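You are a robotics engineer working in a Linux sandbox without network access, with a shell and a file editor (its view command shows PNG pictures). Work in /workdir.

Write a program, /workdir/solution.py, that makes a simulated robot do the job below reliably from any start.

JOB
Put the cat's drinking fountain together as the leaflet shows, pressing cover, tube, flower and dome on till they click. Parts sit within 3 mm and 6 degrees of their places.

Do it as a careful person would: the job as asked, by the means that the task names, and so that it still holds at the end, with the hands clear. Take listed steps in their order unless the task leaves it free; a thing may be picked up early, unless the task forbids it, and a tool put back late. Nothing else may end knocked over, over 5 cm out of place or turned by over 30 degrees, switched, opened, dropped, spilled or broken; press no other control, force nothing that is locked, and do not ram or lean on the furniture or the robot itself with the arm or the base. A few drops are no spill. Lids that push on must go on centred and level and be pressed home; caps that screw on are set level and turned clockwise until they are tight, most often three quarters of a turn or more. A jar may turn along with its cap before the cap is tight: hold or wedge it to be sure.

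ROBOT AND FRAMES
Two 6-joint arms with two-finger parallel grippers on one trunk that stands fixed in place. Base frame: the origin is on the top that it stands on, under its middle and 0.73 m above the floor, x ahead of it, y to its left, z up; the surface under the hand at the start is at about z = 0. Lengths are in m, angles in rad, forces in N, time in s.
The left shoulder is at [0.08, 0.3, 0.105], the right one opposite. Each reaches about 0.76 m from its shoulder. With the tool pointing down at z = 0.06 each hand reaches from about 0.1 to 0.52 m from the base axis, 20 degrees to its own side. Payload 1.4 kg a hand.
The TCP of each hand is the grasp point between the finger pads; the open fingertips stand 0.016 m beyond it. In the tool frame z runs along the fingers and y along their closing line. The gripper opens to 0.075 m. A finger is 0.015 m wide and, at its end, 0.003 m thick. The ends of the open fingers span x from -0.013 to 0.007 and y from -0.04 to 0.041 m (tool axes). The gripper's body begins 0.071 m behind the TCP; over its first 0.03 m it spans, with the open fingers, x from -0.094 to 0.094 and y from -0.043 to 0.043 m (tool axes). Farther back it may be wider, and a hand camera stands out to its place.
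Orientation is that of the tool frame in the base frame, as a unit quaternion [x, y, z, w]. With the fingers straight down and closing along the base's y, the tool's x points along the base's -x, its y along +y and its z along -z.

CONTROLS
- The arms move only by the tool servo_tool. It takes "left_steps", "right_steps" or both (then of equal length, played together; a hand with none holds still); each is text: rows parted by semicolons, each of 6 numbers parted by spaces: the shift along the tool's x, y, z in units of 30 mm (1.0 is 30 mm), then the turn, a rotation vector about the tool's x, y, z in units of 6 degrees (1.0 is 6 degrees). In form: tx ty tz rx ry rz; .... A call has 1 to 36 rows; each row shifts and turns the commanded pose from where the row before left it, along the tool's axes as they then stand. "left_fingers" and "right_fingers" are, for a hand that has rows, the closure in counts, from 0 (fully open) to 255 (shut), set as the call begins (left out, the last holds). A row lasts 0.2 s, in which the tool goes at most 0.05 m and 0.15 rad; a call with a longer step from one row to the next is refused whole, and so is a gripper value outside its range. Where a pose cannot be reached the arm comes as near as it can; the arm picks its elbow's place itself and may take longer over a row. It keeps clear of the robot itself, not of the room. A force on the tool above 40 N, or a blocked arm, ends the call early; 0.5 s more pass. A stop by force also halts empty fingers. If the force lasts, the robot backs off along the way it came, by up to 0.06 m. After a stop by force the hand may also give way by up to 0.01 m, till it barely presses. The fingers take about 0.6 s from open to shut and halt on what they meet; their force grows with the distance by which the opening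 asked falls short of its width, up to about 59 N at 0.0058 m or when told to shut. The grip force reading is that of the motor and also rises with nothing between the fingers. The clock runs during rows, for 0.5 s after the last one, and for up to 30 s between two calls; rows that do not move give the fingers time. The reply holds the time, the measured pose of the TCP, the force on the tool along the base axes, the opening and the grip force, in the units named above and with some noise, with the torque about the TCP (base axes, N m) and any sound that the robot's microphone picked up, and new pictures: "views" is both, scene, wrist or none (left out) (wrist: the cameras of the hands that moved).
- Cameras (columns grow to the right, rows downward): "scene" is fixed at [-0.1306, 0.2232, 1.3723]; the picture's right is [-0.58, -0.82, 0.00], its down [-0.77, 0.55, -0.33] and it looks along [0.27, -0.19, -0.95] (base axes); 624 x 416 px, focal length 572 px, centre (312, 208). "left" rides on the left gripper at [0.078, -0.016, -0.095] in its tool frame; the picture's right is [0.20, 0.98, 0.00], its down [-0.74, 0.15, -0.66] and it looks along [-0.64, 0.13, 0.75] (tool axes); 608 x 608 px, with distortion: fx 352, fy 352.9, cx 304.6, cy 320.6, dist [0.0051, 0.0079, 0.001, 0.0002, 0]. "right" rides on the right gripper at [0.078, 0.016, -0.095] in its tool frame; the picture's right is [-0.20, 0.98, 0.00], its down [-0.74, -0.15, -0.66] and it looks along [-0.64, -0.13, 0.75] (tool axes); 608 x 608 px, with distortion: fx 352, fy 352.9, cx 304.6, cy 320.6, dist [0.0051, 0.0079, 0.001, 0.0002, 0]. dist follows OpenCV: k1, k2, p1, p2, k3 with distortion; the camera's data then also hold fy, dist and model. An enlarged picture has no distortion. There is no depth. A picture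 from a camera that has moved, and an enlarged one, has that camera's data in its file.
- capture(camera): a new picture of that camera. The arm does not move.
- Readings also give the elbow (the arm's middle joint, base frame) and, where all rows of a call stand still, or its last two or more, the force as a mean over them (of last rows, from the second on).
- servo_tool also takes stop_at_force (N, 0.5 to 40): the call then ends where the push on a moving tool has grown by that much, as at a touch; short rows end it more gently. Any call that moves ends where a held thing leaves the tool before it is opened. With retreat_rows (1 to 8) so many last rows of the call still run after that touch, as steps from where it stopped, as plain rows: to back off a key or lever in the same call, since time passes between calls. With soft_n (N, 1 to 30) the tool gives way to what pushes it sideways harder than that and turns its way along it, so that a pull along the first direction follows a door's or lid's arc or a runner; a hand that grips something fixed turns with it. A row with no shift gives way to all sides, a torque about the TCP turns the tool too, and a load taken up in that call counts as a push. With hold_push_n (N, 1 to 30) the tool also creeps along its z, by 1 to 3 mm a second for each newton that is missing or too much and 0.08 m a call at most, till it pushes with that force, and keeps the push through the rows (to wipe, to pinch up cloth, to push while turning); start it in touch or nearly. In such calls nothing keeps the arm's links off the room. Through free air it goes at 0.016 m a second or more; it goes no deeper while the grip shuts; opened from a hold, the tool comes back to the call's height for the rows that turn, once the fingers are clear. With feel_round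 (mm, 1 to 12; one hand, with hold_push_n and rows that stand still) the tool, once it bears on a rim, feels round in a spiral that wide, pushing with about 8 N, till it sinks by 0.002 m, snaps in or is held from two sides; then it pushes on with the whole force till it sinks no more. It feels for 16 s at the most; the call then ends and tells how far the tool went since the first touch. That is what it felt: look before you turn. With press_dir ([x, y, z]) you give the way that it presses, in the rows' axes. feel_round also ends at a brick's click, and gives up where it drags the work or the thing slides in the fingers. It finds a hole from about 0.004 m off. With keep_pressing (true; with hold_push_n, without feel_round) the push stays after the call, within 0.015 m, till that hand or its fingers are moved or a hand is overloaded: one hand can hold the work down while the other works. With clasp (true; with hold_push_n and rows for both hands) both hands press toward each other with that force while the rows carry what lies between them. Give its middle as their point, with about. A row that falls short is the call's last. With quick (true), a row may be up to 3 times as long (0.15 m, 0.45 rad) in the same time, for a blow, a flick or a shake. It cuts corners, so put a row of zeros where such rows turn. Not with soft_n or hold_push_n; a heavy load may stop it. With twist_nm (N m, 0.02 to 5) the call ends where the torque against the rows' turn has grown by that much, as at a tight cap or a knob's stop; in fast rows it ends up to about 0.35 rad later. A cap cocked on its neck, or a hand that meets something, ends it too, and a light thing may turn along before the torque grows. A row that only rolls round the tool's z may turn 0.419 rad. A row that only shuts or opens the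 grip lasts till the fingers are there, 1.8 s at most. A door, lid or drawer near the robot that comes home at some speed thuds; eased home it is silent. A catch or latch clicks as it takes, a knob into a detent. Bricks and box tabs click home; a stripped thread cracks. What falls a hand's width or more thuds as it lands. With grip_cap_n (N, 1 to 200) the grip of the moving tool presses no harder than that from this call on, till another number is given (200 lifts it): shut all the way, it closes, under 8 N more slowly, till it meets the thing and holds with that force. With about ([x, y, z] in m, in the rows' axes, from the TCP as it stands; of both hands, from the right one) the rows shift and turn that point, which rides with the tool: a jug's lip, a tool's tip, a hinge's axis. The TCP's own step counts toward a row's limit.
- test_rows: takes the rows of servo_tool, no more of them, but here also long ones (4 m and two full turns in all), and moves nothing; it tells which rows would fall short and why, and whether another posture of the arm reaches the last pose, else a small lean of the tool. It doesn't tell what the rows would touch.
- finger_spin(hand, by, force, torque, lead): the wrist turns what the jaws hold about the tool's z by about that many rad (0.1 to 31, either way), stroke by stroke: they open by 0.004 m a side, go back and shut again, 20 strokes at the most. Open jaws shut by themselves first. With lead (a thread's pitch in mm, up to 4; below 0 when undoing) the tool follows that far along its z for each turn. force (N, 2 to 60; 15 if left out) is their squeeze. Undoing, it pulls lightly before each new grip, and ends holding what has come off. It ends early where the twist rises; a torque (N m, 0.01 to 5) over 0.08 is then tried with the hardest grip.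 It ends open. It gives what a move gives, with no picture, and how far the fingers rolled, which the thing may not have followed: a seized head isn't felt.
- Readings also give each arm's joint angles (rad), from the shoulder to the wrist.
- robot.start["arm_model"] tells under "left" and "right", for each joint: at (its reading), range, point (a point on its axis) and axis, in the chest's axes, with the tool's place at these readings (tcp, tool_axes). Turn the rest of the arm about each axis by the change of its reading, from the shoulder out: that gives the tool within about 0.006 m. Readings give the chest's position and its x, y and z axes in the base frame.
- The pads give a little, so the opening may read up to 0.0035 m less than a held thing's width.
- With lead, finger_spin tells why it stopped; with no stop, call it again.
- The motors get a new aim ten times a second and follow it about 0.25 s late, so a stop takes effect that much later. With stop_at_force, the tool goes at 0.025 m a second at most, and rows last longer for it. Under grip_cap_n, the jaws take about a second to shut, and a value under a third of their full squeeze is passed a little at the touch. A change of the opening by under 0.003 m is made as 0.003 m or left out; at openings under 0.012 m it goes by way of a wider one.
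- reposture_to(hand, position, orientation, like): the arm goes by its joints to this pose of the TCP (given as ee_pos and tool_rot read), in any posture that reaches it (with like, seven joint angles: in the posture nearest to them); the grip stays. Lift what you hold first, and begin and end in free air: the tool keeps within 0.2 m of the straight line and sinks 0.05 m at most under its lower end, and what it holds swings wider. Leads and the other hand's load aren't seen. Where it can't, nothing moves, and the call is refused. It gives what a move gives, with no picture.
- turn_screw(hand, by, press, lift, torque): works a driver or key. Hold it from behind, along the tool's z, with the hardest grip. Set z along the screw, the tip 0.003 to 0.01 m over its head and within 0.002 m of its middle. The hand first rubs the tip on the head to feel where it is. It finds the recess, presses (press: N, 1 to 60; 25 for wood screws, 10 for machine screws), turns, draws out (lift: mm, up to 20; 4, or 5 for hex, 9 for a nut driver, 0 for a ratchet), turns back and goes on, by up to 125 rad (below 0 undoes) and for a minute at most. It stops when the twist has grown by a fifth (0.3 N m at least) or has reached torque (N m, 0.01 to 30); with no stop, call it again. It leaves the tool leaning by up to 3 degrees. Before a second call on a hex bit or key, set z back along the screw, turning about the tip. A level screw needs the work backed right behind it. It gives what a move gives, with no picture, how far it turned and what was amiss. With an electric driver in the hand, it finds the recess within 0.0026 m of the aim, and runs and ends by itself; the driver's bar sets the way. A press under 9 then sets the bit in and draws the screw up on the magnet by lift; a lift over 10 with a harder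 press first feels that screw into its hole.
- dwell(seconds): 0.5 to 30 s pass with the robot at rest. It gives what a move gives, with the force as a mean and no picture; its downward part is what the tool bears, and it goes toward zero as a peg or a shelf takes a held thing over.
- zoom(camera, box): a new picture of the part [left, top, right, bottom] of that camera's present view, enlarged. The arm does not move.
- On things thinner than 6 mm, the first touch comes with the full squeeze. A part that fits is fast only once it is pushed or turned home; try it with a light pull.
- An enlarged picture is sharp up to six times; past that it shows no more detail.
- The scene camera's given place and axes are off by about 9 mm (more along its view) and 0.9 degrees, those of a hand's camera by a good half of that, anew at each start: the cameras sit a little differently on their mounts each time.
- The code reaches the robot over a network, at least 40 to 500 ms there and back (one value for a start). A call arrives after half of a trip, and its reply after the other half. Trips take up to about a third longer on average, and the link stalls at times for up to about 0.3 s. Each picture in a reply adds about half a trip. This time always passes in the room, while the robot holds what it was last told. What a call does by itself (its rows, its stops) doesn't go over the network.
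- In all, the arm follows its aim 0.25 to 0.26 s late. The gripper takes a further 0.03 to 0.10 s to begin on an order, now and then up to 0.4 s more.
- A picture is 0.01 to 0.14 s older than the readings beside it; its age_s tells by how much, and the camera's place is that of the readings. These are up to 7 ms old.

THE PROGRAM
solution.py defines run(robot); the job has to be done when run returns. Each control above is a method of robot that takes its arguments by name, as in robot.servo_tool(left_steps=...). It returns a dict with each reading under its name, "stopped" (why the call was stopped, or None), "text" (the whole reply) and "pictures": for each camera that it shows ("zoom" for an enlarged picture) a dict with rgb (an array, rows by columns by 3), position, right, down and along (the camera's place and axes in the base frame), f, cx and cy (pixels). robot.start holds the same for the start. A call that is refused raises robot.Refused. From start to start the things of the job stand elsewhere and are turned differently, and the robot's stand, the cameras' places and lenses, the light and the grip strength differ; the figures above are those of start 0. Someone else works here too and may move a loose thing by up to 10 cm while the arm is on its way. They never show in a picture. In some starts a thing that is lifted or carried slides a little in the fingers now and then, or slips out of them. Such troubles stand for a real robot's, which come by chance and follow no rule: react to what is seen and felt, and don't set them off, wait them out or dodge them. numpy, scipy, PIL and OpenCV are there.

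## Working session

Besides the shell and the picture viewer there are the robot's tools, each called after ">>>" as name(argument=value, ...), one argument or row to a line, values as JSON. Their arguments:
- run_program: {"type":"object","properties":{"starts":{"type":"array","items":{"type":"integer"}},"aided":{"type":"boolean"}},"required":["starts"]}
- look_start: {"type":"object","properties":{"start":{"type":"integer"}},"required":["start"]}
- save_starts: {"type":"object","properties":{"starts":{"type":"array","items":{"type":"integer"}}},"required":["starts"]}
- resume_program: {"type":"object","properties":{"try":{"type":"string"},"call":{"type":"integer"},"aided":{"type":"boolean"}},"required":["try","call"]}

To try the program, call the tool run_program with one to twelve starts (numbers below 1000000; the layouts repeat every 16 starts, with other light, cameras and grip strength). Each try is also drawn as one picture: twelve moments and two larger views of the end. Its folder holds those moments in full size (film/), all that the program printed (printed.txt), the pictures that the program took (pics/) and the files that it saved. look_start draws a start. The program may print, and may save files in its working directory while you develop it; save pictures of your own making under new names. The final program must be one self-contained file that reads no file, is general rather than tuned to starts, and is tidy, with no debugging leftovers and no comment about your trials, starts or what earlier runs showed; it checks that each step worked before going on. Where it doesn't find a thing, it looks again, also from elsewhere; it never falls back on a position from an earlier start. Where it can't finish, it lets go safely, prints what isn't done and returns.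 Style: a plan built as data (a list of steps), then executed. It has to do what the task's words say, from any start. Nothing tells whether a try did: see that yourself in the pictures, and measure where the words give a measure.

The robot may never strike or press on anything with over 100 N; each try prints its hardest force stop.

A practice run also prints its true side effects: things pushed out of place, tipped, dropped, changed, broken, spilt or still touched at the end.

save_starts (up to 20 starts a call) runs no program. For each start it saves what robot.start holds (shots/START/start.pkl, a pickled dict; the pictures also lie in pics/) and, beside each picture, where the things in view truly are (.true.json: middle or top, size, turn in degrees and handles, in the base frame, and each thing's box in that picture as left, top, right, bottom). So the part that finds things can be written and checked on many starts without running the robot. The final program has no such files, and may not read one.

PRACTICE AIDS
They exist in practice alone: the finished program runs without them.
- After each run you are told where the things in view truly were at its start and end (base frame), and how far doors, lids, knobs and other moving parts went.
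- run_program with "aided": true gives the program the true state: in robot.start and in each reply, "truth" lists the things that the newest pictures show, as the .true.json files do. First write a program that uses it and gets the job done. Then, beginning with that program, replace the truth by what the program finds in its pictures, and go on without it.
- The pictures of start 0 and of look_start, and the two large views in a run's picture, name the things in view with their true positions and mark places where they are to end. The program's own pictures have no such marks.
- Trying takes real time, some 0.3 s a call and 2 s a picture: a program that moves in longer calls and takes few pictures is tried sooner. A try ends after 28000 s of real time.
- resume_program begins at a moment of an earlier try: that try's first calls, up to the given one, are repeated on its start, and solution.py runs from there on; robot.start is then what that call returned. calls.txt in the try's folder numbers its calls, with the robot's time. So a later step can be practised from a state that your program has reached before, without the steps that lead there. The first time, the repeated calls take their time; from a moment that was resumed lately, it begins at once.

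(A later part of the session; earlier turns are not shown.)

View /workdir/pics/a.png

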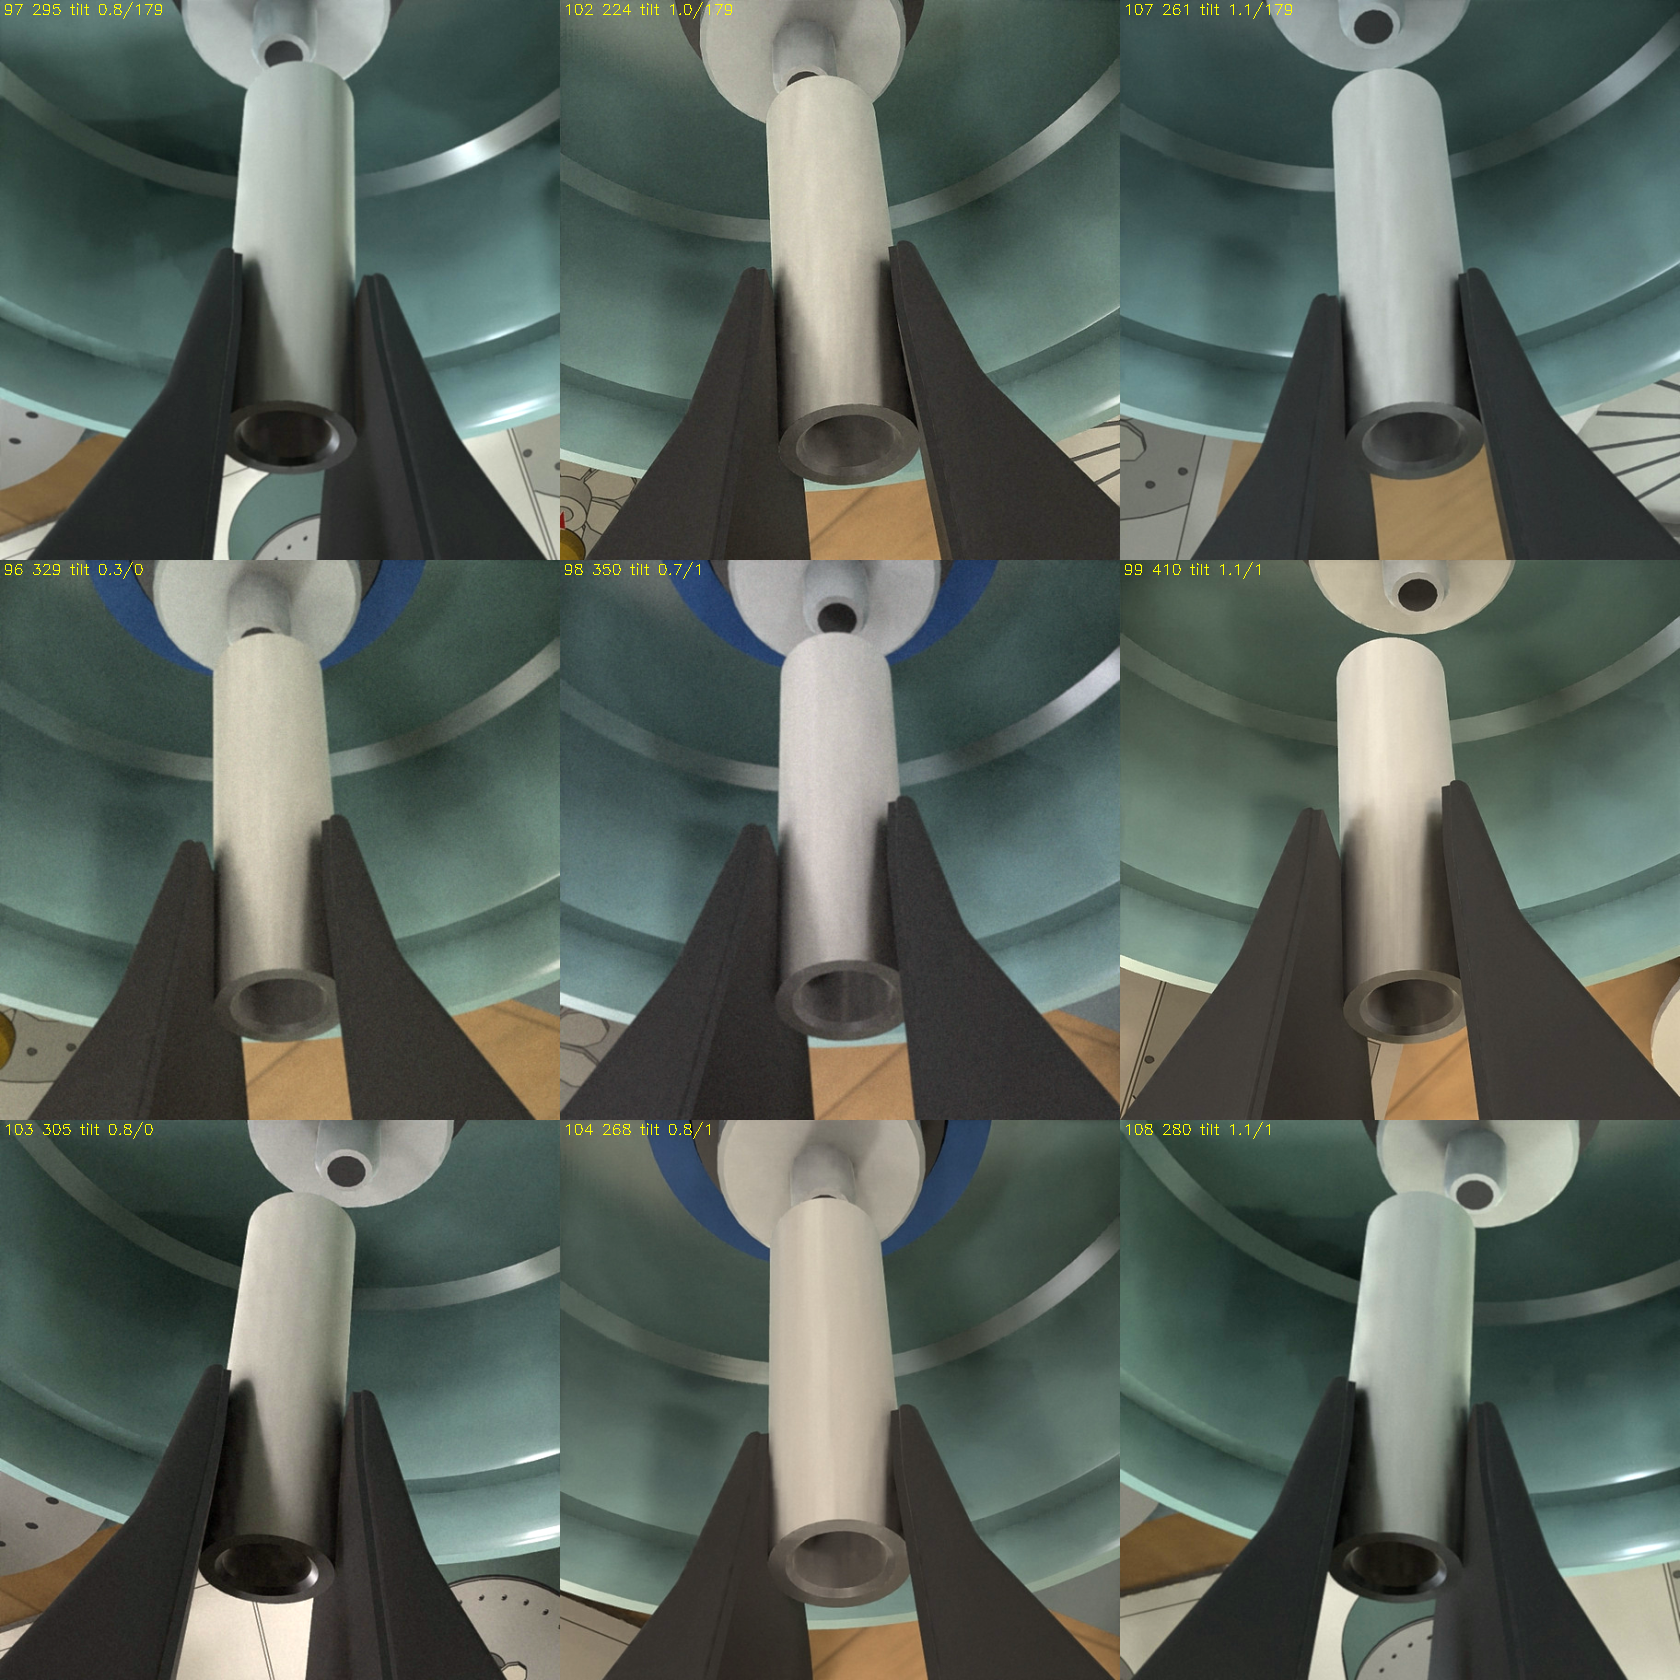

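```bash
cd /workdir; cat src/70_build.py
```

```text
# ---------------------------------------------------------------- putting parts in place

@dataclass(frozen=True)
class Step:
    """One step of the leaflet. Heights are in mm."""
    part: str
    seat: str               # the thing that the part is lined up with
    height: float           # of the part above its seat, when it is home
    hover: float            # the height above home at which it is lined up
    mouth: float            # the height above home at which it first meets a close fit
    hold: Hold              # how the part is held to put it in place
    spares: tuple = ()      # how it is picked up if it does not stand upright
    click: bool = False     # whether it has to be pressed home
    drop: float = 0         # how far above home it is let go
    guide: str = ""         # what it is lined up with instead, if it hides the seat altogether
    wide: bool = False      # whether it hides both from the camera of the hand that holds it
    elevation: float = 45   # from which the other hand's camera watches (degrees)


class Builder(Handler):
    """Lines parts up over their seats, and sets or presses them down."""

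    def homes(self, step):
        """The poses in which a step's part is in its place."""
        seat = self.room[step.seat]
        place = carry(seat.pose, Z * step.height * MM)
        if step.part.endswith("filter"):
            sides = [frame(place, seat.pose[:3, :3] @ turn(spin * Z)) @ frame((FILTER_OFFSET + 0.8) * MM * X)
                     for spin in (0, np.pi)]
            taken = [thing.pose for thing in self.room.standing() if thing.kind == "filter" and thing.fitted]
            return [side for side in sides if all(side[:3, 0] @ other[:3, 0] < 0 for other in taken)]
        spins = (80, 90, 100, 260, 270, 280) if step.part == "dish" else range(0, 360, 10)
        return [frame(place, turn(spin * DEG * Z)) for spin in spins]

    def placing(self, arm, step, grip, space):
        """The best home pose for a part so held (None if out of reach), and the hand's room there."""
        homes = self.homes(step)
        tools = np.array([shifted(home, Z * step.drop * MM) @ inverse(grip) for home in homes])
        postures, eases = within_reach(arm, tools, Z * (step.hover - step.drop + 4) * MM)
        merits = eases - 0.3 * np.abs(postures[:, 5])
        options = [(-np.inf, None, -np.inf, 0)]
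        for k in [k for k in np.argsort(-merits)[:8] if eases[k]]:
            clear = space.for_hand(tools[k], step.hold.opening(6)).min()
            options.append((merits[k] + min(clear / (3 * MM), 1), homes[k], clear, eases[k]))
        return max(options, key=lambda option: option[0])[1:]

    def judge(self, step):
        """A test of whether a part in some grip of some arm can be put in place."""
        part, verdicts = self.room[step.part], {}
        spaces = {arm: Space(self.room, arm, [part], alone=True) for arm in self.arms}

        def suits(arm, grip, planned=True):
            grip = right_way_up(part.shape, grip)
            key = arm, tuple((grip if part.shape.fold in (1, 2) else grip[:, 2:]).round(3).flat)
            if key not in verdicts and angle(grip[:3, 2], -Z) < 35 * DEG:
                verdicts[key] = self.placing(arm, step, grip, spaces[arm])[1:]
            clear, at_ease = verdicts.get(key, (-1, 0))
            return clear > 0.5 * MM and at_ease > 0.35 if planned else clear > -2 * MM
        return suits

    def final_grasp(self, step, pose, suits):
        """The best grasp, if there is one, in which a part at that pose can go straight to its place."""
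        grasps = self.grasps(self.room[step.part], pose, step.hold)
        return next((grasp for grasp in grasps if suits(grasp.arm, grasp.grip)), None)

    def first_grasp(self, step, suits):
        """The best grasp of a part where it lies, even if the grip has to be changed afterwards."""
        part = self.room[step.part]
        final = self.final_grasp(step, part.pose, suits)
        if final and final.merit > 1:
            return final
        options = [(final.merit + 0.7, final)] if final else []
        for hold in step.hold, *step.spares:
            handicap = 0.6 if step.spares and hold is step.hold else 0
            options += [(grasp.merit - handicap, grasp) for grasp in self.grasps(part, part.pose, hold)[:1]]
        if not options:
            raise Mishap(f"the {step.part} cannot be reached")
        return max(options, key=lambda option: option[0])[1]

    def pick_up(self, step, suits):
        """Picks a part up with the best grasp that the arms have a way to."""
        for _ in range(25):
            with suppress(NoWay):
                return self.take(self.room[step.part], self.first_grasp(step, suits))
        raise Mishap(f"there is no way to the {step.part}")

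    def change_grip(self, arm, step, suits):
        """Stands the load down where it can be taken better, or passes it to the other hand."""
        def upright_in(_, grip):
            return angle(grip[:3, 2], -Z) < 35 * DEG

        if angle(arm.grip[:3, 2], -Z) < 55 * DEG:
            for pose, posture in islice(self.free_spots(arm), 60):
                final = self.final_grasp(step, pose, suits)
                if final and final.merit > 1.3:
                    with suppress(NoWay):
                        return self.stand_down(arm, pose, posture)
        wishes = [(step.hold, suits), (step.hold, upright_in)]
        wishes += [(hold, lambda *_: True) for hold in (*step.spares, step.hold)]
        if not any(self.hand_over(arm, *wish) for wish in wishes):
            raise Mishap(f"there is no way to get a better grip on the {step.part}")

    def fetch(self, step):
        """Gets a step's part into a hand, in a grip that lets it be put in place; gives the arm."""
        part, suits = self.room[step.part], self.judge(step)
        for _ in range(6):
            arm = self.holder()
            if arm is None:
                self.seek(part)
                self.pick_up(step, suits)
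            elif arm.hold is step.hold and suits(arm, arm.grip, planned=False):
                return arm
            else:
                self.change_grip(arm, step, suits)
        raise Mishap(f"the {step.part} cannot be taken in a grip that suits")

    def glance(self, arm, step, guide, thing, pose):
        """Where a picture shows a thing near a pose, counted from where it shows the guide."""
        seat = self.room[step.seat]
        points = np.vstack([surround(thing.shape, pose, 5 * MM), surround(guide.shape, guide.pose, 5 * MM)])
        if seat is self.room.basin:
            points = points[np.linalg.norm(points - pose[:3, 3], axis=1) < 0.045]
        view, others = arm.look(points), self.room.solids(guide, thing)
        view.blockers = [body for body in view.blockers if body[0] is not thing.shape]
        doubt = doubt_of(2.5 * MM, 0.5 * DEG, spin_doubt(guide.shape) / 8, guide.pose[:3, :3],
                         Z * guide.shape.height)
        base = locate([view], guide.shape, guide.pose, doubt, others + [(thing.shape, pose)])
        doubt = doubt_of((1 if arm.held is thing else 2.5) * MM, 1.5 * DEG, spin_doubt(thing.shape) / 4,
                         pose[:3, :3])
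        fit = locate([view], thing.shape, pose, doubt, others + [(guide.shape, base.pose)])
        mouth = carry(seat.pose, Z * (step.height + step.mouth) * MM)
        seen = carry(base.pose @ inverse(guide.pose), mouth)
        counted = frame(mouth, turn(between(base.pose, guide.pose)[5] * Z)) @ shifted(fit.pose, -seen)
        SHOT("compare", view, [(thing.shape, fit.pose), (guide.shape, base.pose)], others, round(fit.support, 2), fit.count, round(base.support, 2), base.count, mouth - seen, between(pose, counted))
        if min(fit.support, base.support) < 0.4 or min(fit.count, base.count) < 25:
            return None
        effect = np.c_[np.eye(3), np.cross(np.eye(3), mouth - guide.pose[:3, 3]).T]
        line = (pose[:3, 3] - view.eye) * 0.008
        doubt = fit.doubt + doubt_of(0.15 * MM, 0.4 * DEG, 0.4 * DEG)
        doubt[:3, :3] += effect @ base.doubt @ effect.T + np.outer(line, line)
        return Fit(counted, fit.support, fit.count, doubt)

    def glances(self, step, guide, thing):
        """Fits of a standing thing to the guide: first from where the cameras are, then
        from new sides."""
        eyes, targets = [], [(thing.shape, thing.pose)]
        arms = sorted(self.arms, key=lambda arm: np.linalg.norm(arm.tool[:3, 3] - thing.middle))
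        for arm, move in (arms[0], False), (arms[1], False), (arms[0], True), (arms[0], True):
            if move:
                self.vantage(arm, targets, 50, eyes, 0.17 + thing.shape.radius)
            camera = arm.camera(arm.tool)
            if camera.share_seen(*targets[0], []) > 0.3 and np.linalg.norm(camera.eye - thing.middle) < 0.32:
                eyes.append(camera.eye)
                yield from filter(None, [self.glance(arm, step, guide, thing, thing.pose)])

    def refer(self, step):
        """Measures how a seat stands to the step's guide, before the part comes to hide it."""
        seat = self.room[step.seat]
        fits = list(islice(self.glances(step, self.room[step.guide], seat), 2))
        pose, _ = fuse(seat.pose, doubt_of([1.5 * MM, 1.5 * MM, 3 * MM], 0.7 * DEG), fits)
        NOTE("refer", len(fits), between(seat.pose, pose))
        seat.pose = shifted(seat.pose, (pose - seat.pose)[:3, 3] * [1, 1, 0])

    def install(self, arm, step):
        """Takes the held part to its place, sets or presses it down and lets go."""
        home = self.placing(arm, step, arm.grip, Space(self.room, arm, alone=True))[0]
        if home is None:
            raise NoWay(f"the {step.part} cannot be brought to its place")
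        fitting = Fitting(self, arm, step, home)
        fitting.arrive()
        try:
            fitting.enter()
            fitting.put_down()
        except Mishap:
            if not (step.click and arm.clicked and arm.held):
                fitting.withdraw()
                raise
        arm.held.fitted = True
        self.release(arm, fitting.home)

    def check(self, step):
        """Makes sure that a part that has been let go sits in its place."""
        part, fits = self.room[step.part], []
        pose = part.pose
        for fit in self.glances(step, self.room[step.seat], part):
            fits.append(fit)
            pose, _ = fuse(part.pose, doubt_of(5 * MM, 5 * DEG, 5 * DEG), fits)
            miss = between(part.pose, pose)
            NOTE("check", miss)
            if np.linalg.norm(miss[:3]) < 2.4 * MM and np.linalg.norm(miss[3:5]) < 3.5 * DEG:
                part.pose = nudged(part.pose, miss * np.eye(6)[5])
                return
        part.pose, part.fitted = pose, False
        raise Mishap(f"the {step.part} does not sit in its place")

    def attempt(self, step, number):
        """One try at a step. After a mishap the fountain may have moved, or the grip be a bad one."""
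        part, holder = self.room[step.part], self.holder()
        if holder and number % 3 == 0:
            self.put_away(holder)
        if number:
            with suppress(Mishap):
                self.follow_fountain()
        if not part.fitted:
            if step.guide and not self.holder():
                self.refer(step)
            self.install(self.fetch(step), step)
        if not step.click:
            self.check(step)

    def build(self, step):
        """Does one step, trying again after a mishap; tells whether it was done."""
        for arm in self.arms:
            arm.failures = []
        for number in range(ATTEMPTS):
            try:
                self.attempt(step, number)
                return True
            except Mishap as mishap:
                print(f"{step.part}: {mishap}")
        return False

    def finish(self):
        """Stands down whatever is still held, and takes both hands clear."""
        for _ in range(3):
            with suppress(Mishap):
                if self.holder():
                    self.put_away(self.holder())
        for arm in self.arms * 2:
            with suppress(Mishap):
                self.park(arm)


class Fitting:
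    """Brings a held part exactly over its home, and down into it. Heights count from home, in mm."""

    def __init__(self, builder, arm, step, home):
        self.builder, self.arm, self.step, self.home = builder, arm, step, home
        self.part, self.guide = arm.held, builder.room[step.guide or step.seat]
        self.grip = arm.grip        # takes up the arm's own error as well, as the seat shows it
        self.doubt = doubt_of(3 * MM, 0.7 * DEG, 1 * DEG)
        arm.clicked = False

    @property
    def pose(self):
        return self.arm.tool @ self.grip

    @property
    def height(self):
        return (self.pose - self.home)[2, 3] / MM

    def tool_at(self, height):
        return shifted(self.home, Z * height * MM) @ inverse(self.grip)

    def arrive(self):
        """Takes the part above its place, and the other hand's camera to where it sees both."""
        arm, step = self.arm, self.step
        over = arm.true.solve(self.tool_at(step.hover + 3))[0][0]
        self.builder.travel(arm, over, [self.tool_at(step.drop)])
        arm.measure_grip()
        self.grip = arm.grip
        arm.settle(self.tool_at(step.hover), 2 * MM)
        eyes, seen = [] if step.wide else [arm.camera(arm.tool).eye], []
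        for _ in range(1 + step.wide):
            self.watch(eyes)
            eyes.append(arm.other.camera(arm.other.tool).eye)
            seen.append(self.measure())
        if not any(seen):
            raise Mishap(f"the {step.part} and its seat cannot be seen")

    def watch(self, eyes):
        """Takes the other hand to where it sees part and guide, and is not in the way down."""
        arm, targets = self.arm, [(self.part.shape, self.pose), (self.guide.shape, self.guide.pose)]
        down = arm.true.solve(self.tool_at(self.step.drop - 10), arm.posture)[0][0]
        for _ in range(4):
            self.builder.vantage(arm.other, targets, self.step.elevation, eyes, 0.22)
            if arm.obstacle([*(arm.posture + 1.5 * SHAKE[:2, None]), arm.posture, down]) is None:
                return
            arm.other.failures.append(arm.other.posture)

    def measure(self):
        """Looks how the part stands to its seat; tells whether that could be seen."""
        arm, step = self.arm, self.step
        fits = [self.builder.glance(viewer, step, self.guide, self.part, arm.tool @ arm.grip)
                for viewer in ([arm.other] if step.wide else [arm.other, arm])]
        if not all(fits):
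            self.mind_slide()
        fits = list(filter(None, fits))
        pose, doubt = fuse(self.pose, self.doubt, fits)
        NOTE("measure", between(self.pose, pose), "to home", between(self.home, pose))
        self.grip, self.doubt = inverse(arm.tool) @ pose, doubt + doubt_of(0.5 * MM, 0.2 * DEG, 0.2 * DEG)
        if self.part.shape.fold != 1:
            self.home = frame(self.home[:3, 3], swing(pose[:3, 2], Z) @ pose[:3, :3])
        return bool(fits)

    def mind_slide(self):
        """Looks whether the part has slid in the fingers, and allows for that."""
        arm, before = self.arm, self.arm.grip
        arm.measure_grip()
        slide = between(before, arm.grip)
        if np.linalg.norm(slide[:3]) > 2.5 * MM or angle(before[:3, 2], arm.grip[:3, 2]) > 3.5 * DEG:
            self.grip = self.grip @ inverse(before) @ arm.grip
            self.doubt = self.doubt + doubt_of(2 * MM, 1 * DEG, 1 * DEG)
        else:
            arm.grip = before

    def hover(self, height, mouth):
        """Holds the part at a height from which the shoulder alone would swing it to the mouth."""
        arm = self.arm

        def goal():
            posture = arm.true.solve(self.tool_at(mouth), arm.posture)[0][0]
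            return arm.true.pose(posture - arm.tip_down((height - mouth) * MM))

        for _ in range(4):
            arm.settle(goal(), 0.7 * MM, self.grip)
            self.measure()
            miss = between(self.pose, goal() @ self.grip)
            NOTE("miss", miss)
            if np.linalg.norm(miss[:2]) < 0.75 * MM and np.linalg.norm(miss[3:]) < 1.2 * DEG:
                return

    def enter(self):
        """Lowers the part into the mouth of its seat. Only the shoulder moves for that, as the
        other joints would slip sideways; if the part lands on the rim it is lined up anew."""
        arm, step = self.arm, self.step
        for _ in range(6):
            self.hover(step.hover, step.mouth)
            swing_down = arm.tip_down(max(self.height - step.mouth + 3, 1) * MM)
            arm.urge(arm.command + swing_down + 0.022 * np.sign(swing_down))
            NOTE("entered", between(self.home, self.pose), arm.force.tolist())
            self.measure()
            if arm.clicked or self.height < max(step.mouth - 2.2, 2):
                return
        raise Mishap(f"the {step.part} does not go onto its seat")

    def put_down(self):
        """Takes the part the rest of the way down, and presses ever harder if it has to click."""
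        arm, step, point = self.arm, self.step, self.home[:3, 3]
        if self.height > step.drop + 3:
            arm.glide(self.tool_at(step.drop))
        if step.click:
            with suppress(NoWay):
                self.builder.park(arm.other)
            arm.set_fingers(0, FIRM)
            for force in PUSHES:
                if not arm.clicked:
                    arm.bear(self.tool_at(0), point, force)
                    NOTE("push", force, arm.clicked, between(self.home, self.pose), arm.force.tolist())
            if not arm.clicked:
                raise Mishap(f"the {step.part} does not click")
        if not step.drop:
            arm.bear(self.tool_at(0), point, 4)
        NOTE("set", between(self.home, self.pose), arm.force.tolist())

    def withdraw(self):
        """Lifts the hand straight off the fountain."""
        self.arm.rise(max(self.step.hover + 3 - self.height, 0) * MM)


def SHOT(*a):
    pass


ATTEMPTS = 7
FIRM = 50                           # N of squeeze on a part that is pressed home
PUSHES = range(8, 39, 5)            # N
FILTER_TAB = Hold(4, 13, 15, 25, (90, 270), 8)

PLAN = [
    Step("pump", "basin", 8.5, 12, 6, Hold(42, 15, 9)),
    Step("impeller", "pump", 11.4, 23, 14.6, Hold(17.5, 20.5, 12, 15, tuple(range(0, 360, 60))),
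         (Hold(10.3, 5.5, 180, 15),), drop=6),
    Step("cover", "pump", 26, 14, 3, Hold(33, 8, 12), (Hold(10, 20, 0),), click=True),
    Step("foam ring", "cover", -20.4, 48, 20.4, Hold(58, 10, 11, 0)),
    Step("tube", "cover", 14, 15, 10, Hold(16, 40, 14), (Hold(16, 16, 90), Hold(16, 16, 270)), click=True),
    Step("dish", "tube", 1.5, 62, 56.5, Hold(38, 18, 18), wide=True, elevation=20),
    Step("first filter", "dish", 3.5, 27, 10.5, FILTER_TAB),
    Step("second filter", "dish", 3.5, 27, 10.5, FILTER_TAB),
    Step("plate", "tube", 20.8, 43, 30.2, Hold(34, 17.5, 18), guide="basin", wide=True, elevation=35),
    Step("flower", "tube", 50, 14, 8, Hold(24, 18.5, 18), (Hold(24, 3.5, 180),), click=True, guide="plate"),
    Step("dome", "flower", 18, 14, 8, Hold(32, 7, 18), click=True),
]


def run(robot):
    builder, todo = Builder(robot), list(PLAN)
    try:
        builder.survey()
        while todo and builder.build(todo[0]):
            todo.pop(0)
    except Mishap as mishap:
        print(mishap)
    builder.finish()
    print("Not done: " + ", ".join(step.part for step in todo) if todo else "The fountain is put together.")
```

```bash
cd /workdir; for s in 97 102 107 96 98 103 104 108; do echo "=== $s"; sed -n '/STEP tube/,/STEP flower/p' runs/038_start$s/notes.txt | sed -n '/entered/,$p' | grep -v -E "compare|before push|^pic|snap" | cut -c1-130; done
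```

```text
=== 97
#361 t641 entered [ 0.8 -0.9  6.6  0.2  0.  -0. ] [-3.6, 4.7, -0.1]
#363 t641 measure [-0.6  0.7 -0.3 -0.1 -0.   0.1] to home [ 0.2 -0.2  6.3  0.1  0.   0. ]
#367 t647 measure [ 0.8  0.3 -0.9 -0.1 -0.2  0. ] to home [ 0.4  0.1 11.9 -0.6 -0.5 -0.1]
#367 t647 miss [-0.6  0.1  2.1  0.  -0.1 -0. ]
#368 t649 entered [ 1.1  0.4  7.8 -0.4 -0.3  0.2] [-0.7, -0.3, 0.9]
#370 t649 measure [-0.2 -0.5  0.5  0.  -0.1 -0.1] to home [ 0.9 -0.1  8.2 -0.4 -0.4  0.1]
#378 t665 measure [ 0.5  0.4  0.1 -0.1  0.   0.1] to home [ 1.   0.5 14.  -0.7 -0.7  0. ]
#378 t665 miss [-1.2 -0.4 -0.   0.1  0.1 -0. ]
#386 t682 measure [-0.  -0.  -0.1 -0.  -0.   0. ] to home [-1.5  0.  14.9 -0.6 -0.4 -0.2]
#386 t682 miss [ 1.3  0.1 -0.8  0.  -0.2 -0. ]
#390 t688 measure [-0.7 -0.7  0.4 -0.   0.  -0.1] to home [-0.7 -1.1 14.8 -0.7 -0.6 -0. ]
#390 t688 miss [ 0.4  1.2 -0.7  0.1  0.1 -0. ]
#393 t691 measure [ 0.3  0.1 -0.4 -0.1 -0.  -0. ] to home [-0.3  0.3 13.1 -0.4 -0.4 -0.3]
#393 t691 miss [ 0.1 -0.2  0.9 -0.2 -0.1 -0. ]
#394 t694 entered [ 0.5 -0.1  3.3  0.2  0.3  0.1] [-2.2, 1.5, -0.7]
#396 t694 measure [-0.4  0.4  0.  -0.  -0.   0.1] to home [0.1 0.3 3.3 0.2 0.3 0.1]
#402 t707 push 8 False [-0.3  0.9 -1.7 -0.  -0.   0.2] [2.4, -2.5, 8.1]
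#403 t709 push 13 False [-1.2  0.4 -2.6  0.1  0.2  0.1] [-0.2, 0.6, 11.1]
#404 t710 push 18 False [-2.   0.  -3.6  0.3  0.5 -0. ] [-3.8, 2.9, 13.3]
#405 t712 push 23 False [-2.1  0.2 -4.6  0.4  0.6  0. ] [-0.1, 0.1, 20.0]
#406 t713 push 28 False [-3.8  1.3 -7.3  0.7  1.1 -0.2] [-1.5, 1.9, 22.6]
#407 t715 push 33 False [ -4.1   1.9 -11.9   1.1   1.5  -0.2] [1.1, -1.2, 27.2]
#408 t716 push 38 False [ -4.5   2.1 -12.9   1.2   1.7  -0.2] [-0.8, -0.1, 32.0]
NOCLICK flower the flower does not click
#411 t723 STEP flower True real 2851 cpu 106 rss 376
=== 102
#297 t536 entered [ 0.   0.3  3.   0.3  0.4 -0.1] [-3.2, 3.0, -2.4]
#299 t536 measure [ 0.4 -0.3  0.2 -0.  -0.1 -0. ] to home [ 0.4 -0.   3.2  0.3  0.4 -0.1]
#305 t546 push 8 False [-0.4  0.8 -1.3  0.2  0.3 -0.1] [-0.5, 0.5, 4.1]
#306 t547 push 13 False [-0.3 -0.  -2.6  0.3  0.5 -0.1] [-1.5, 2.2, 9.0]
#307 t549 push 18 False [-0.2  0.6 -3.5  0.3  0.6 -0.1] [-0.5, 0.3, 14.3]
#308 t550 push 23 False [-1.4  1.1 -4.9  0.6  0.9 -0.2] [1.0, -0.6, 20.2]
#309 t552 push 28 False [-2.8  2.2 -7.1  1.   1.2 -0.2] [-3.4, 3.1, 22.7]
#310 t554 push 33 False [ -3.4   2.6 -11.9   1.3   1.7  -0.2] [-2.9, 1.8, 26.3]
#311 t555 push 38 False [ -4.    2.2 -13.    1.5   1.8  -0.2] [-3.3, 4.1, 29.5]
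NOCLICK flower the flower does not click
#314 t564 cut []
flower: the left arm's move ended early (None)
#321 t578 inspect basin sup 0.55 n323 err[ 0.7  2.2 -0.4] tilt 0.4/0 pic 58
#321 t578 fountain [ 3.9  1.9 -0. ]
#321 t578 STEP flower True real 2377 cpu 87 rss 376
=== 107
#385 t678 entered [0.1 0.  1.9 0.5 0.6 0.1] [-0.6, 0.7, 0.0]
#387 t678 measure [-0.4 -0.2  0.  -0.1 -0.1 -0.1] to home [-0.3 -0.2  2.   0.4  0.5  0. ]
#392 t689 push 8 False [-0.2 -0.4 -1.1  0.4  0.5  0. ] [4.0, -1.7, 9.4]
#393 t690 push 13 False [-0.2  0.1 -1.8  0.3  0.4 -0. ] [0.3, -0.7, 11.4]
#394 t692 push 18 False [-0.6 -0.  -2.5  0.3  0.5 -0. ] [1.0, -0.3, 16.3]
#395 t693 push 23 False [-0.7  0.2 -3.2  0.4  0.7 -0.1] [-1.4, 0.7, 20.4]
#396 t695 push 28 False [-2.7  0.6 -5.5  0.7  1.  -0.1] [0.6, -0.5, 25.9]
#397 t696 push 33 False [ -2.9   0.8 -10.    1.1   1.4  -0.1] [-1.4, 0.9, 26.4]
#398 t698 push 38 False [ -2.7   1.1 -10.7   1.2   1.5  -0.1] [-0.3, -1.3, 31.9]
NOCLICK flower the flower does not click
#401 t705 STEP flower True real 2861 cpu 95 rss 367
=== 96
#413 t755 entered [-0.1 -0.9  5.9  0.5  0.2 -0.1] [-2.5, 2.8, 0.5]
#415 t755 measure [ 0.1  0.3  0.1  0.3  0.1 -0.1] to home [ 0.  -0.6  6.   0.9  0.3 -0.1]
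#422 t769 measure [ 0.  -0.1 -0.5  0.   0.  -0.1] to home [-0.8  0.1 12.9 -0.6 -0.4 -0.1]
#422 t769 miss [ 0.5  0.1  1.1  0.  -0.2 -0. ]
#423 t772 entered [-1.2 -0.8  3.6  0.3  0.4  0.1] [-3.2, 3.7, -1.5]
#425 t772 measure [ 0.7  0.7  0.1 -0.   0.   0. ] to home [-0.5 -0.1  3.7  0.3  0.4  0.1]
#431 t782 push 8 False [-0.7  0.4 -0.8  0.1  0.1  0.2] [-4.2, 3.5, 0.8]
#432 t784 push 13 False [-0.9  0.3 -1.5  0.2  0.1  0.1] [-1.0, 0.7, 9.5]
#433 t785 push 18 False [-2.4  0.3 -2.7  0.4  0.4 -0. ] [-2.4, 2.5, 12.3]
#434 t786 push 23 False [-3.   1.1 -4.   0.6  0.6 -0.1] [-2.1, 2.5, 18.4]
#435 t788 push 28 True [-4.7  1.4 -7.3  1.2  1.2 -0.1] [-2.7, 2.4, 22.4]
#436 t791 set [-0.5 -0.2 -1.   0.2 -0.1  0.1] [-0.9, 0.5, 1.0]
#438 t794 STEP flower True real 3141 cpu 136 rss 368
=== 98
#424 t766 entered [ 1.5  0.5  6.4  0.1 -0.4 -0.1] [-1.2, -1.2, 3.0]
#426 t766 measure [-0.6 -0.2  0.5  0.1  0.  -0. ] to home [ 0.9  0.3  6.9  0.1 -0.3 -0.1]
#431 t775 measure [ 0.2  0.2 -0.7 -0.   0.1  0. ] to home [-0.3 -0.2 13.1  0.3 -0.6  0.1]
#431 t775 miss [ 0.  -0.   0.9  0.2 -0.1  0. ]
#432 t778 entered [ 0.4  0.3  2.8 -0.7  0.4 -0. ] [-1.6, -1.0, 0.3]
#434 t778 measure [-0.1 -0.1  0.3  0.1  0.   0. ] to home [ 0.3  0.3  3.2 -0.6  0.5  0. ]
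#440 t791 push 8 False [-0.7 -0.5 -0.3 -0.1  0.1  0.1] [-6.1, -6.1, 1.8]
#441 t792 push 13 False [-1.  -0.8 -1.1 -0.3  0.2  0.1] [-2.5, -2.4, 9.3]
#442 t794 push 18 True [-1.3 -0.1 -2.9 -0.4  0.3  0.2] [0.9, 0.6, 16.5]
#443 t796 set [ 0.1 -0.6 -0.7 -0.1  0.   0.1] [-4.7, -2.2, -0.7]
#445 t800 STEP flower True real 3168 cpu 108 rss 370
=== 103
#375 t656 entered [0.9 1.  6.7 0.1 0.  0. ] [-2.6, -1.8, 0.7]
#377 t656 measure [-0.2 -0.5  0.2 -0.  -0.  -0. ] to home [ 0.7  0.5  6.9  0.  -0.   0. ]
#385 t672 measure [-0.   0.3 -0.6 -0.1  0.   0.1] to home [ 0.5  0.6 15.   0.7 -0.7  0.2]
#385 t672 miss [-0.7 -0.7 -0.9 -0.2  0.1  0. ]
#389 t678 measure [0.3 0.1 0.1 0.  0.  0. ] to home [ 0.5 -0.1 13.8  0.6 -0.6 -0.1]
#389 t678 miss [-0.7 -0.   0.3 -0.1 -0.   0. ]
#390 t680 entered [ 1.2  0.3  6.3 -0.1  0.3  0. ] [-1.1, -1.5, 2.7]
#392 t680 measure [-0.7 -0.1  0.2 -0.   0.   0. ] to home [ 0.5  0.2  6.5 -0.1  0.3  0. ]
#395 t684 measure [ 0.7 -0.3 -0.3 -0.1  0.  -0. ] to home [ 0.9 -0.9 12.9  0.5 -0.4 -0.1]
#395 t684 miss [-1.1  0.8  1.2  0.1 -0.2  0. ]
#400 t692 measure [ 0.1 -0.1  0.1  0.   0.   0. ] to home [-0.6 -0.5 14.1  0.7 -0.5 -0.1]
#400 t692 miss [ 0.4  0.4  0.  -0.1 -0.1  0. ]
#401 t695 entered [ 0.   0.1  1.6 -0.5  0.6  0.1] [-1.3, -1.6, -0.7]
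#403 t695 measure [-0.  -0.1  0.1  0.   0.   0. ] to home [ 0.   0.   1.8 -0.5  0.6  0.1]
#408 t706 push 8 False [-0.1 -0.3  0.1 -0.2  0.2  0. ] [3.3, 2.4, 10.3]
#409 t708 push 13 False [-1.1 -1.1 -1.1 -0.4  0.3  0. ] [-0.9, -1.4, 11.2]
#410 t710 push 18 False [-1.9 -2.5 -1.9 -0.6  0.6 -0. ] [-2.2, -1.0, 16.3]
#411 t711 push 23 False [-3.6 -3.4 -4.6 -1.1  0.9 -0. ] [-0.4, -0.1, 21.2]
#412 t713 push 28 False [-4.2 -3.7 -9.2 -1.6  1.5 -0.1] [1.4, 0.4, 24.8]
#413 t714 push 33 True [ -4.4  -4.7 -10.4  -1.9   1.6  -0.1] [1.6, 2.7, 31.1]
#414 t719 set [ 0.1  0.1 -0.7  0.   0.1 -0.2] [1.6, 0.9, 4.6]
#416 t722 STEP flower True real 2836 cpu 106 rss 375
=== 104
#335 t557 entered [ 0.   0.5  0.9 -0.6  0.9 -0. ] [-3.0, -3.1, -0.1]
#337 t557 measure [-0.1  0.   0.1  0.1 -0.   0. ] to home [-0.   0.5  1.1 -0.5  0.9 -0. ]
#342 t567 push 8 False [-0.4  1.1 -0.   0.1  0.2  0.1] [3.0, 2.5, 10.5]
#343 t569 push 13 False [-0.8  1.1 -1.  -0.1  0.4  0.2] [1.3, 1.8, 13.2]
#344 t570 push 18 False [-1.8  0.9 -1.8  0.   0.3  0.2] [-0.1, 0.1, 15.6]
#345 t572 push 23 False [-3.2 -0.  -4.5 -0.5  0.7  0.1] [1.8, 1.9, 20.8]
#346 t573 push 28 True [-4.2 -0.5 -6.8 -0.7  1.2  0.1] [1.3, 0.4, 24.3]
#347 t576 set [-0.6  1.2 -0.8  0.   0.1 -0.1] [0.2, -0.6, 3.2]
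#349 t579 STEP flower True real 2371 cpu 108 rss 367
=== 108
#364 t601 entered [-0.1  0.2  2.9  0.4  0.6  0.1] [-0.8, 0.6, 1.1]
#366 t601 measure [-0.1 -0.4 -0.  -0.  -0.1  0. ] to home [-0.2 -0.2  2.9  0.4  0.5  0.1]
#371 t609 push 8 False [-0.3  0.2  0.2  0.1  0.  -0. ] [4.4, -5.3, 11.1]
#372 t610 push 13 False [-0.7  0.5 -1.1  0.1  0.2 -0.1] [-2.9, 2.7, 8.6]
#373 t611 push 18 False [-0.7  0.6 -2.1  0.3  0.3 -0.1] [-0.6, 0.5, 16.6]
#374 t613 push 23 False [-1.5  1.1 -3.1  0.5  0.3 -0.2] [-3.2, 2.2, 18.5]
#375 t614 push 28 True [-2.8  2.2 -7.2  1.2  1.  -0.3] [-3.0, 2.8, 22.3]
#376 t618 set [-0.1 -0.1 -0.6  0.2 -0.  -0. ] [0.0, -0.4, 1.5]
#378 t620 STEP flower True real 2501 cpu 91 rss 371
```

```bash
cd /workdir; for s in 97 102 107 96 98 99 103 104 108; do echo "=== $s"; sed -n '1,/STEP tube/p' runs/038_start$s/notes.txt | tac | sed -n '1,/entered/p' | tac | grep -E "measure|push|set" | cut -c1-130; done; for s in 96 101; do echo "== 035 $s"; sed -n '1,/STEP tube/p' runs/035_start$s/notes.txt | tail -8 | cut -c1-130; done
```

```text
=== 97
#316 t552 measure [ 0.4  0.1  0.8 -0.  -0.   0. ] to home [-0.3 -0.3  6.1  0.4  0.4  0. ]
#321 t563 push 8 False [-0.3  0.1  0.2  0.1 -0.1  0. ] [-1.6, 1.8, 5.3]
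#322 t565 push 13 False [-1.2 -0.3 -0.8  0.   0.  -0.2] [-0.9, 0.0, 10.7]
#323 t566 push 18 True [-1.   0.  -2.7  0.3  0.4 -0. ] [-5.2, 3.2, 12.8]
#324 t568 set [ 0.1 -0.3 -0.2  0.   0.1 -0. ] [-1.6, 1.3, 2.4]
=== 102
#249 t448 measure [ 0.3 -0.3  0.2 -0.1  0.   0. ] to home [-0.2  0.3  6.5 -0.3  0.2  0.1]
#254 t460 push 8 False [-0.3 -0.2  0.2 -0.2  0.1 -0. ] [-0.9, -1.0, 6.9]
#255 t461 push 13 False [-1.2 -0.1 -0.9 -0.3  0.2  0.1] [-4.0, -4.3, 10.5]
#256 t463 push 18 True [-0.6 -0.9 -2.3 -0.4  0.2 -0. ] [0.2, 0.6, 17.3]
#257 t465 set [ 0.1 -0.2 -0.4 -0.2 -0.  -0.1] [2.5, 2.9, 6.1]
=== 107
#322 t562 measure [ 0.1 -0.1  0.2 -0.   0.  -0. ] to home [-0.4 -0.2  3.7 -0.6  0.3  0. ]
#327 t574 push 8 False [-0.  -0.3  0.2  0.  -0.2 -0. ] [2.6, 3.2, 10.5]
#328 t575 push 13 False [ 0.1 -1.  -0.9 -0.1 -0.1  0. ] [-2.9, -1.0, 10.3]
#329 t577 push 18 True [-0.1 -1.4 -2.4 -0.2  0.1  0.1] [0.0, 0.8, 15.4]
#330 t579 set [ 0.2 -0.2 -0.1 -0.  -0.1  0.1] [2.6, 4.3, 3.6]
=== 96
#361 t656 measure [ 0.  -1.   0.3 -0.1  0.   0. ] to home [-0.4  0.2  4.9 -0.5  0.6  0. ]
#366 t668 push 8 False [-0.2 -0.  -0.1 -0.1  0.1  0. ] [-1.6, -1.8, 5.5]
#367 t670 push 13 False [-0.7  0.4 -1.  -0.3  0.3  0. ] [0.3, -0.6, 11.3]
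#368 t671 push 18 False [-2.1  1.4 -2.  -0.3  0.5  0.2] [1.6, 0.2, 17.5]
#369 t673 push 23 True [-2.5  1.3 -4.1 -0.5  0.6  0.2] [-1.0, -0.5, 19.6]
#370 t675 set [-0.6  0.4 -0.1 -0.3  0.2  0. ] [2.3, 1.2, 4.1]
=== 98
#367 t651 measure [ 0.2  0.1  0.2  0.  -0.1  0. ] to home [-0.4 -0.1  3.4 -0.5  0.5 -0.1]
#372 t663 push 8 False [-0.2 -0.2  0.3  0.2 -0.1 -0.1] [-0.2, -0.6, 8.0]
#373 t665 push 13 False [-0.9  0.  -0.5  0.1  0.1  0.1] [0.0, -0.8, 11.4]
#374 t666 push 18 False [-1.4  0.1 -1.6  0.   0.2  0.2] [-2.6, -2.5, 15.1]
#375 t668 push 23 False [-1.7 -0.2 -2.5 -0.2  0.4  0.2] [-0.2, -0.1, 22.0]
#376 t669 push 28 False [-3.1 -2.  -5.4 -0.7  1.   0.1] [-2.1, -1.1, 24.1]
#377 t671 push 33 True [ -3.4  -2.5 -10.1  -1.1   1.4   0.1] [-0.1, -0.6, 27.4]
#378 t674 set [ 1.1 -0.9 -0.1 -0.1  0.  -0.1] [3.5, 4.5, 6.5]
=== 99
#435 t915 measure [ 0.2 -0.3 -0.7 -0.   0.   0. ] to home [-0.3  0.2  1.9 -0.6  0.7 -0.1]
#439 t926 push 8 False [ 0.3 -0.4 -0.5 -0.1  0.1  0.1] [0.9, 1.0, 8.5]
#440 t928 push 13 False [-0.3 -0.5 -1.3 -0.2 -0.   0.1] [-0.1, 0.4, 11.9]
#441 t930 push 18 True [-0.3 -1.2 -2.7 -0.3  0.   0. ] [1.3, 2.5, 18.9]
#442 t932 set [ 0.2 -0.8 -1.   0.  -0.1 -0.1] [-1.9, -2.2, 2.3]
=== 103
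#319 t555 measure [-0.6  0.9 -0.9  0.1  0.1  0. ] to home [ 0.5  0.1  7.2 -0.  -0.1  0.1]
#325 t570 push 8 False [-1.   0.  -1.2  0.1 -0.   0. ] [-0.1, 0.5, 6.5]
#326 t571 push 13 False [-1.   0.5 -2.3  0.3  0.1  0.1] [-2.9, 1.4, 8.2]
#327 t573 push 18 True [-0.9  0.8 -4.   0.4  0.3  0.1] [0.2, -1.2, 15.2]
#328 t575 set [-0.4  1.  -1.6  0.2  0.1  0.2] [-4.6, 4.1, 1.0]
=== 104
#284 t468 measure [-0.2  0.1  0.1  0.   0.1 -0. ] to home [-0.2 -0.3  3.1 -0.6  0.6 -0.1]
#289 t479 push 8 False [-0.7 -0.   0.1  0.2 -0.2 -0. ] [-0.8, -1.2, 6.3]
#290 t480 push 13 False [-0.6 -0.  -0.9  0.1 -0.   0.1] [2.5, 2.1, 13.4]
#291 t482 push 18 False [-1.5  0.3 -1.7  0.1  0.1  0.1] [0.4, -0.8, 15.3]
#292 t483 push 23 True [-1.7  0.2 -3.6 -0.1  0.3  0. ] [-1.8, -1.6, 18.7]
#293 t486 set [-0.3  0.3 -0.6  0.2 -0.1 -0.1] [-2.5, -3.2, -0.8]
=== 108
#302 t493 measure [-0.4  0.5 -0.   0.1  0.1  0. ] to home [ 0.7  0.2  7.7  0.2  0.2 -0. ]
#307 t505 push 8 False [-0.6 -0.3  0.4 -0.2 -0.  -0. ] [2.9, -2.9, 10.1]
#308 t506 push 13 False [-0.8  0.  -0.7  0.1  0.1  0. ] [-5.3, 6.2, 8.0]
#309 t507 push 18 False [-1.5 -0.6 -1.2  0.2  0.2 -0.1] [2.9, -3.5, 18.0]
#310 t509 push 23 False [-1.3 -0.2 -2.2  0.1  0.3 -0.1] [-1.5, 0.9, 20.7]
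#311 t510 push 28 True [-2.6  1.8 -5.4  0.7  0.8 -0.1] [-2.3, 1.7, 22.9]
#312 t513 set [-0.2 -0.2 -0.  -0.2 -0.   0.1] [2.7, -3.8, 5.2]
== 035 96
#523 t1018 push 13 False [-0.8  0.1 -0.9 -0.   0.  -0.1] [-2.1, 1.9, 9.4]
#524 t1020 push 18 False [-1.8 -0.3 -1.9  0.2  0.2 -0.2] [0.0, 0.3, 14.0]
#525 t1021   !! None snap
#525 t1021 push 23 True [-3.1 -1.  -3.8  0.1  0.3 -0.3] [1.6, -1.9, 20.7]
#526 t1024 set [-0.1 -0.1 -0.1  0.  -0.1 -0. ] [1.4, -1.9, 3.3]
#529 t1028 compare l pic 93 0.71/187 0.83/248 [ 0.7  2.  -1.4] [-0.3  0.2  0.6 -0.6 -0.4  0. ]
#529 t1028 check [-0.2  0.2  0.6 -0.6 -0.4  0. ]
#529 t1028 STEP tube True real 2256 cpu 224 rss 355
== 035 101
#332 t618 push 8 False [-0.5 -0.  -0.1  0.1 -0.   0.2] [0.2, -0.3, 6.3]
#333 t619 push 13 False [-0.4 -0.8 -1.1  0.   0.1  0. ] [-3.2, -2.8, 10.0]
#334 t621   !! None snap
#334 t621 push 18 True [-1.  -0.1 -2.6 -0.1  0.3  0.1] [-2.4, -1.5, 14.1]
#335 t623 set [ 0.1 -0.1 -0.4  0.1  0.2 -0.1] [-3.1, -2.5, 0.9]
#338 t626 compare r pic 76 0.71/187 0.80/247 [-0.8  1.8 -0.6] [-0.2 -0.1  0.5  0.2 -0.3  0. ]
#338 t626 check [-0.2 -0.1  0.4  0.2 -0.2  0. ]
#338 t626 STEP tube True real 1537 cpu 139 rss 364
```

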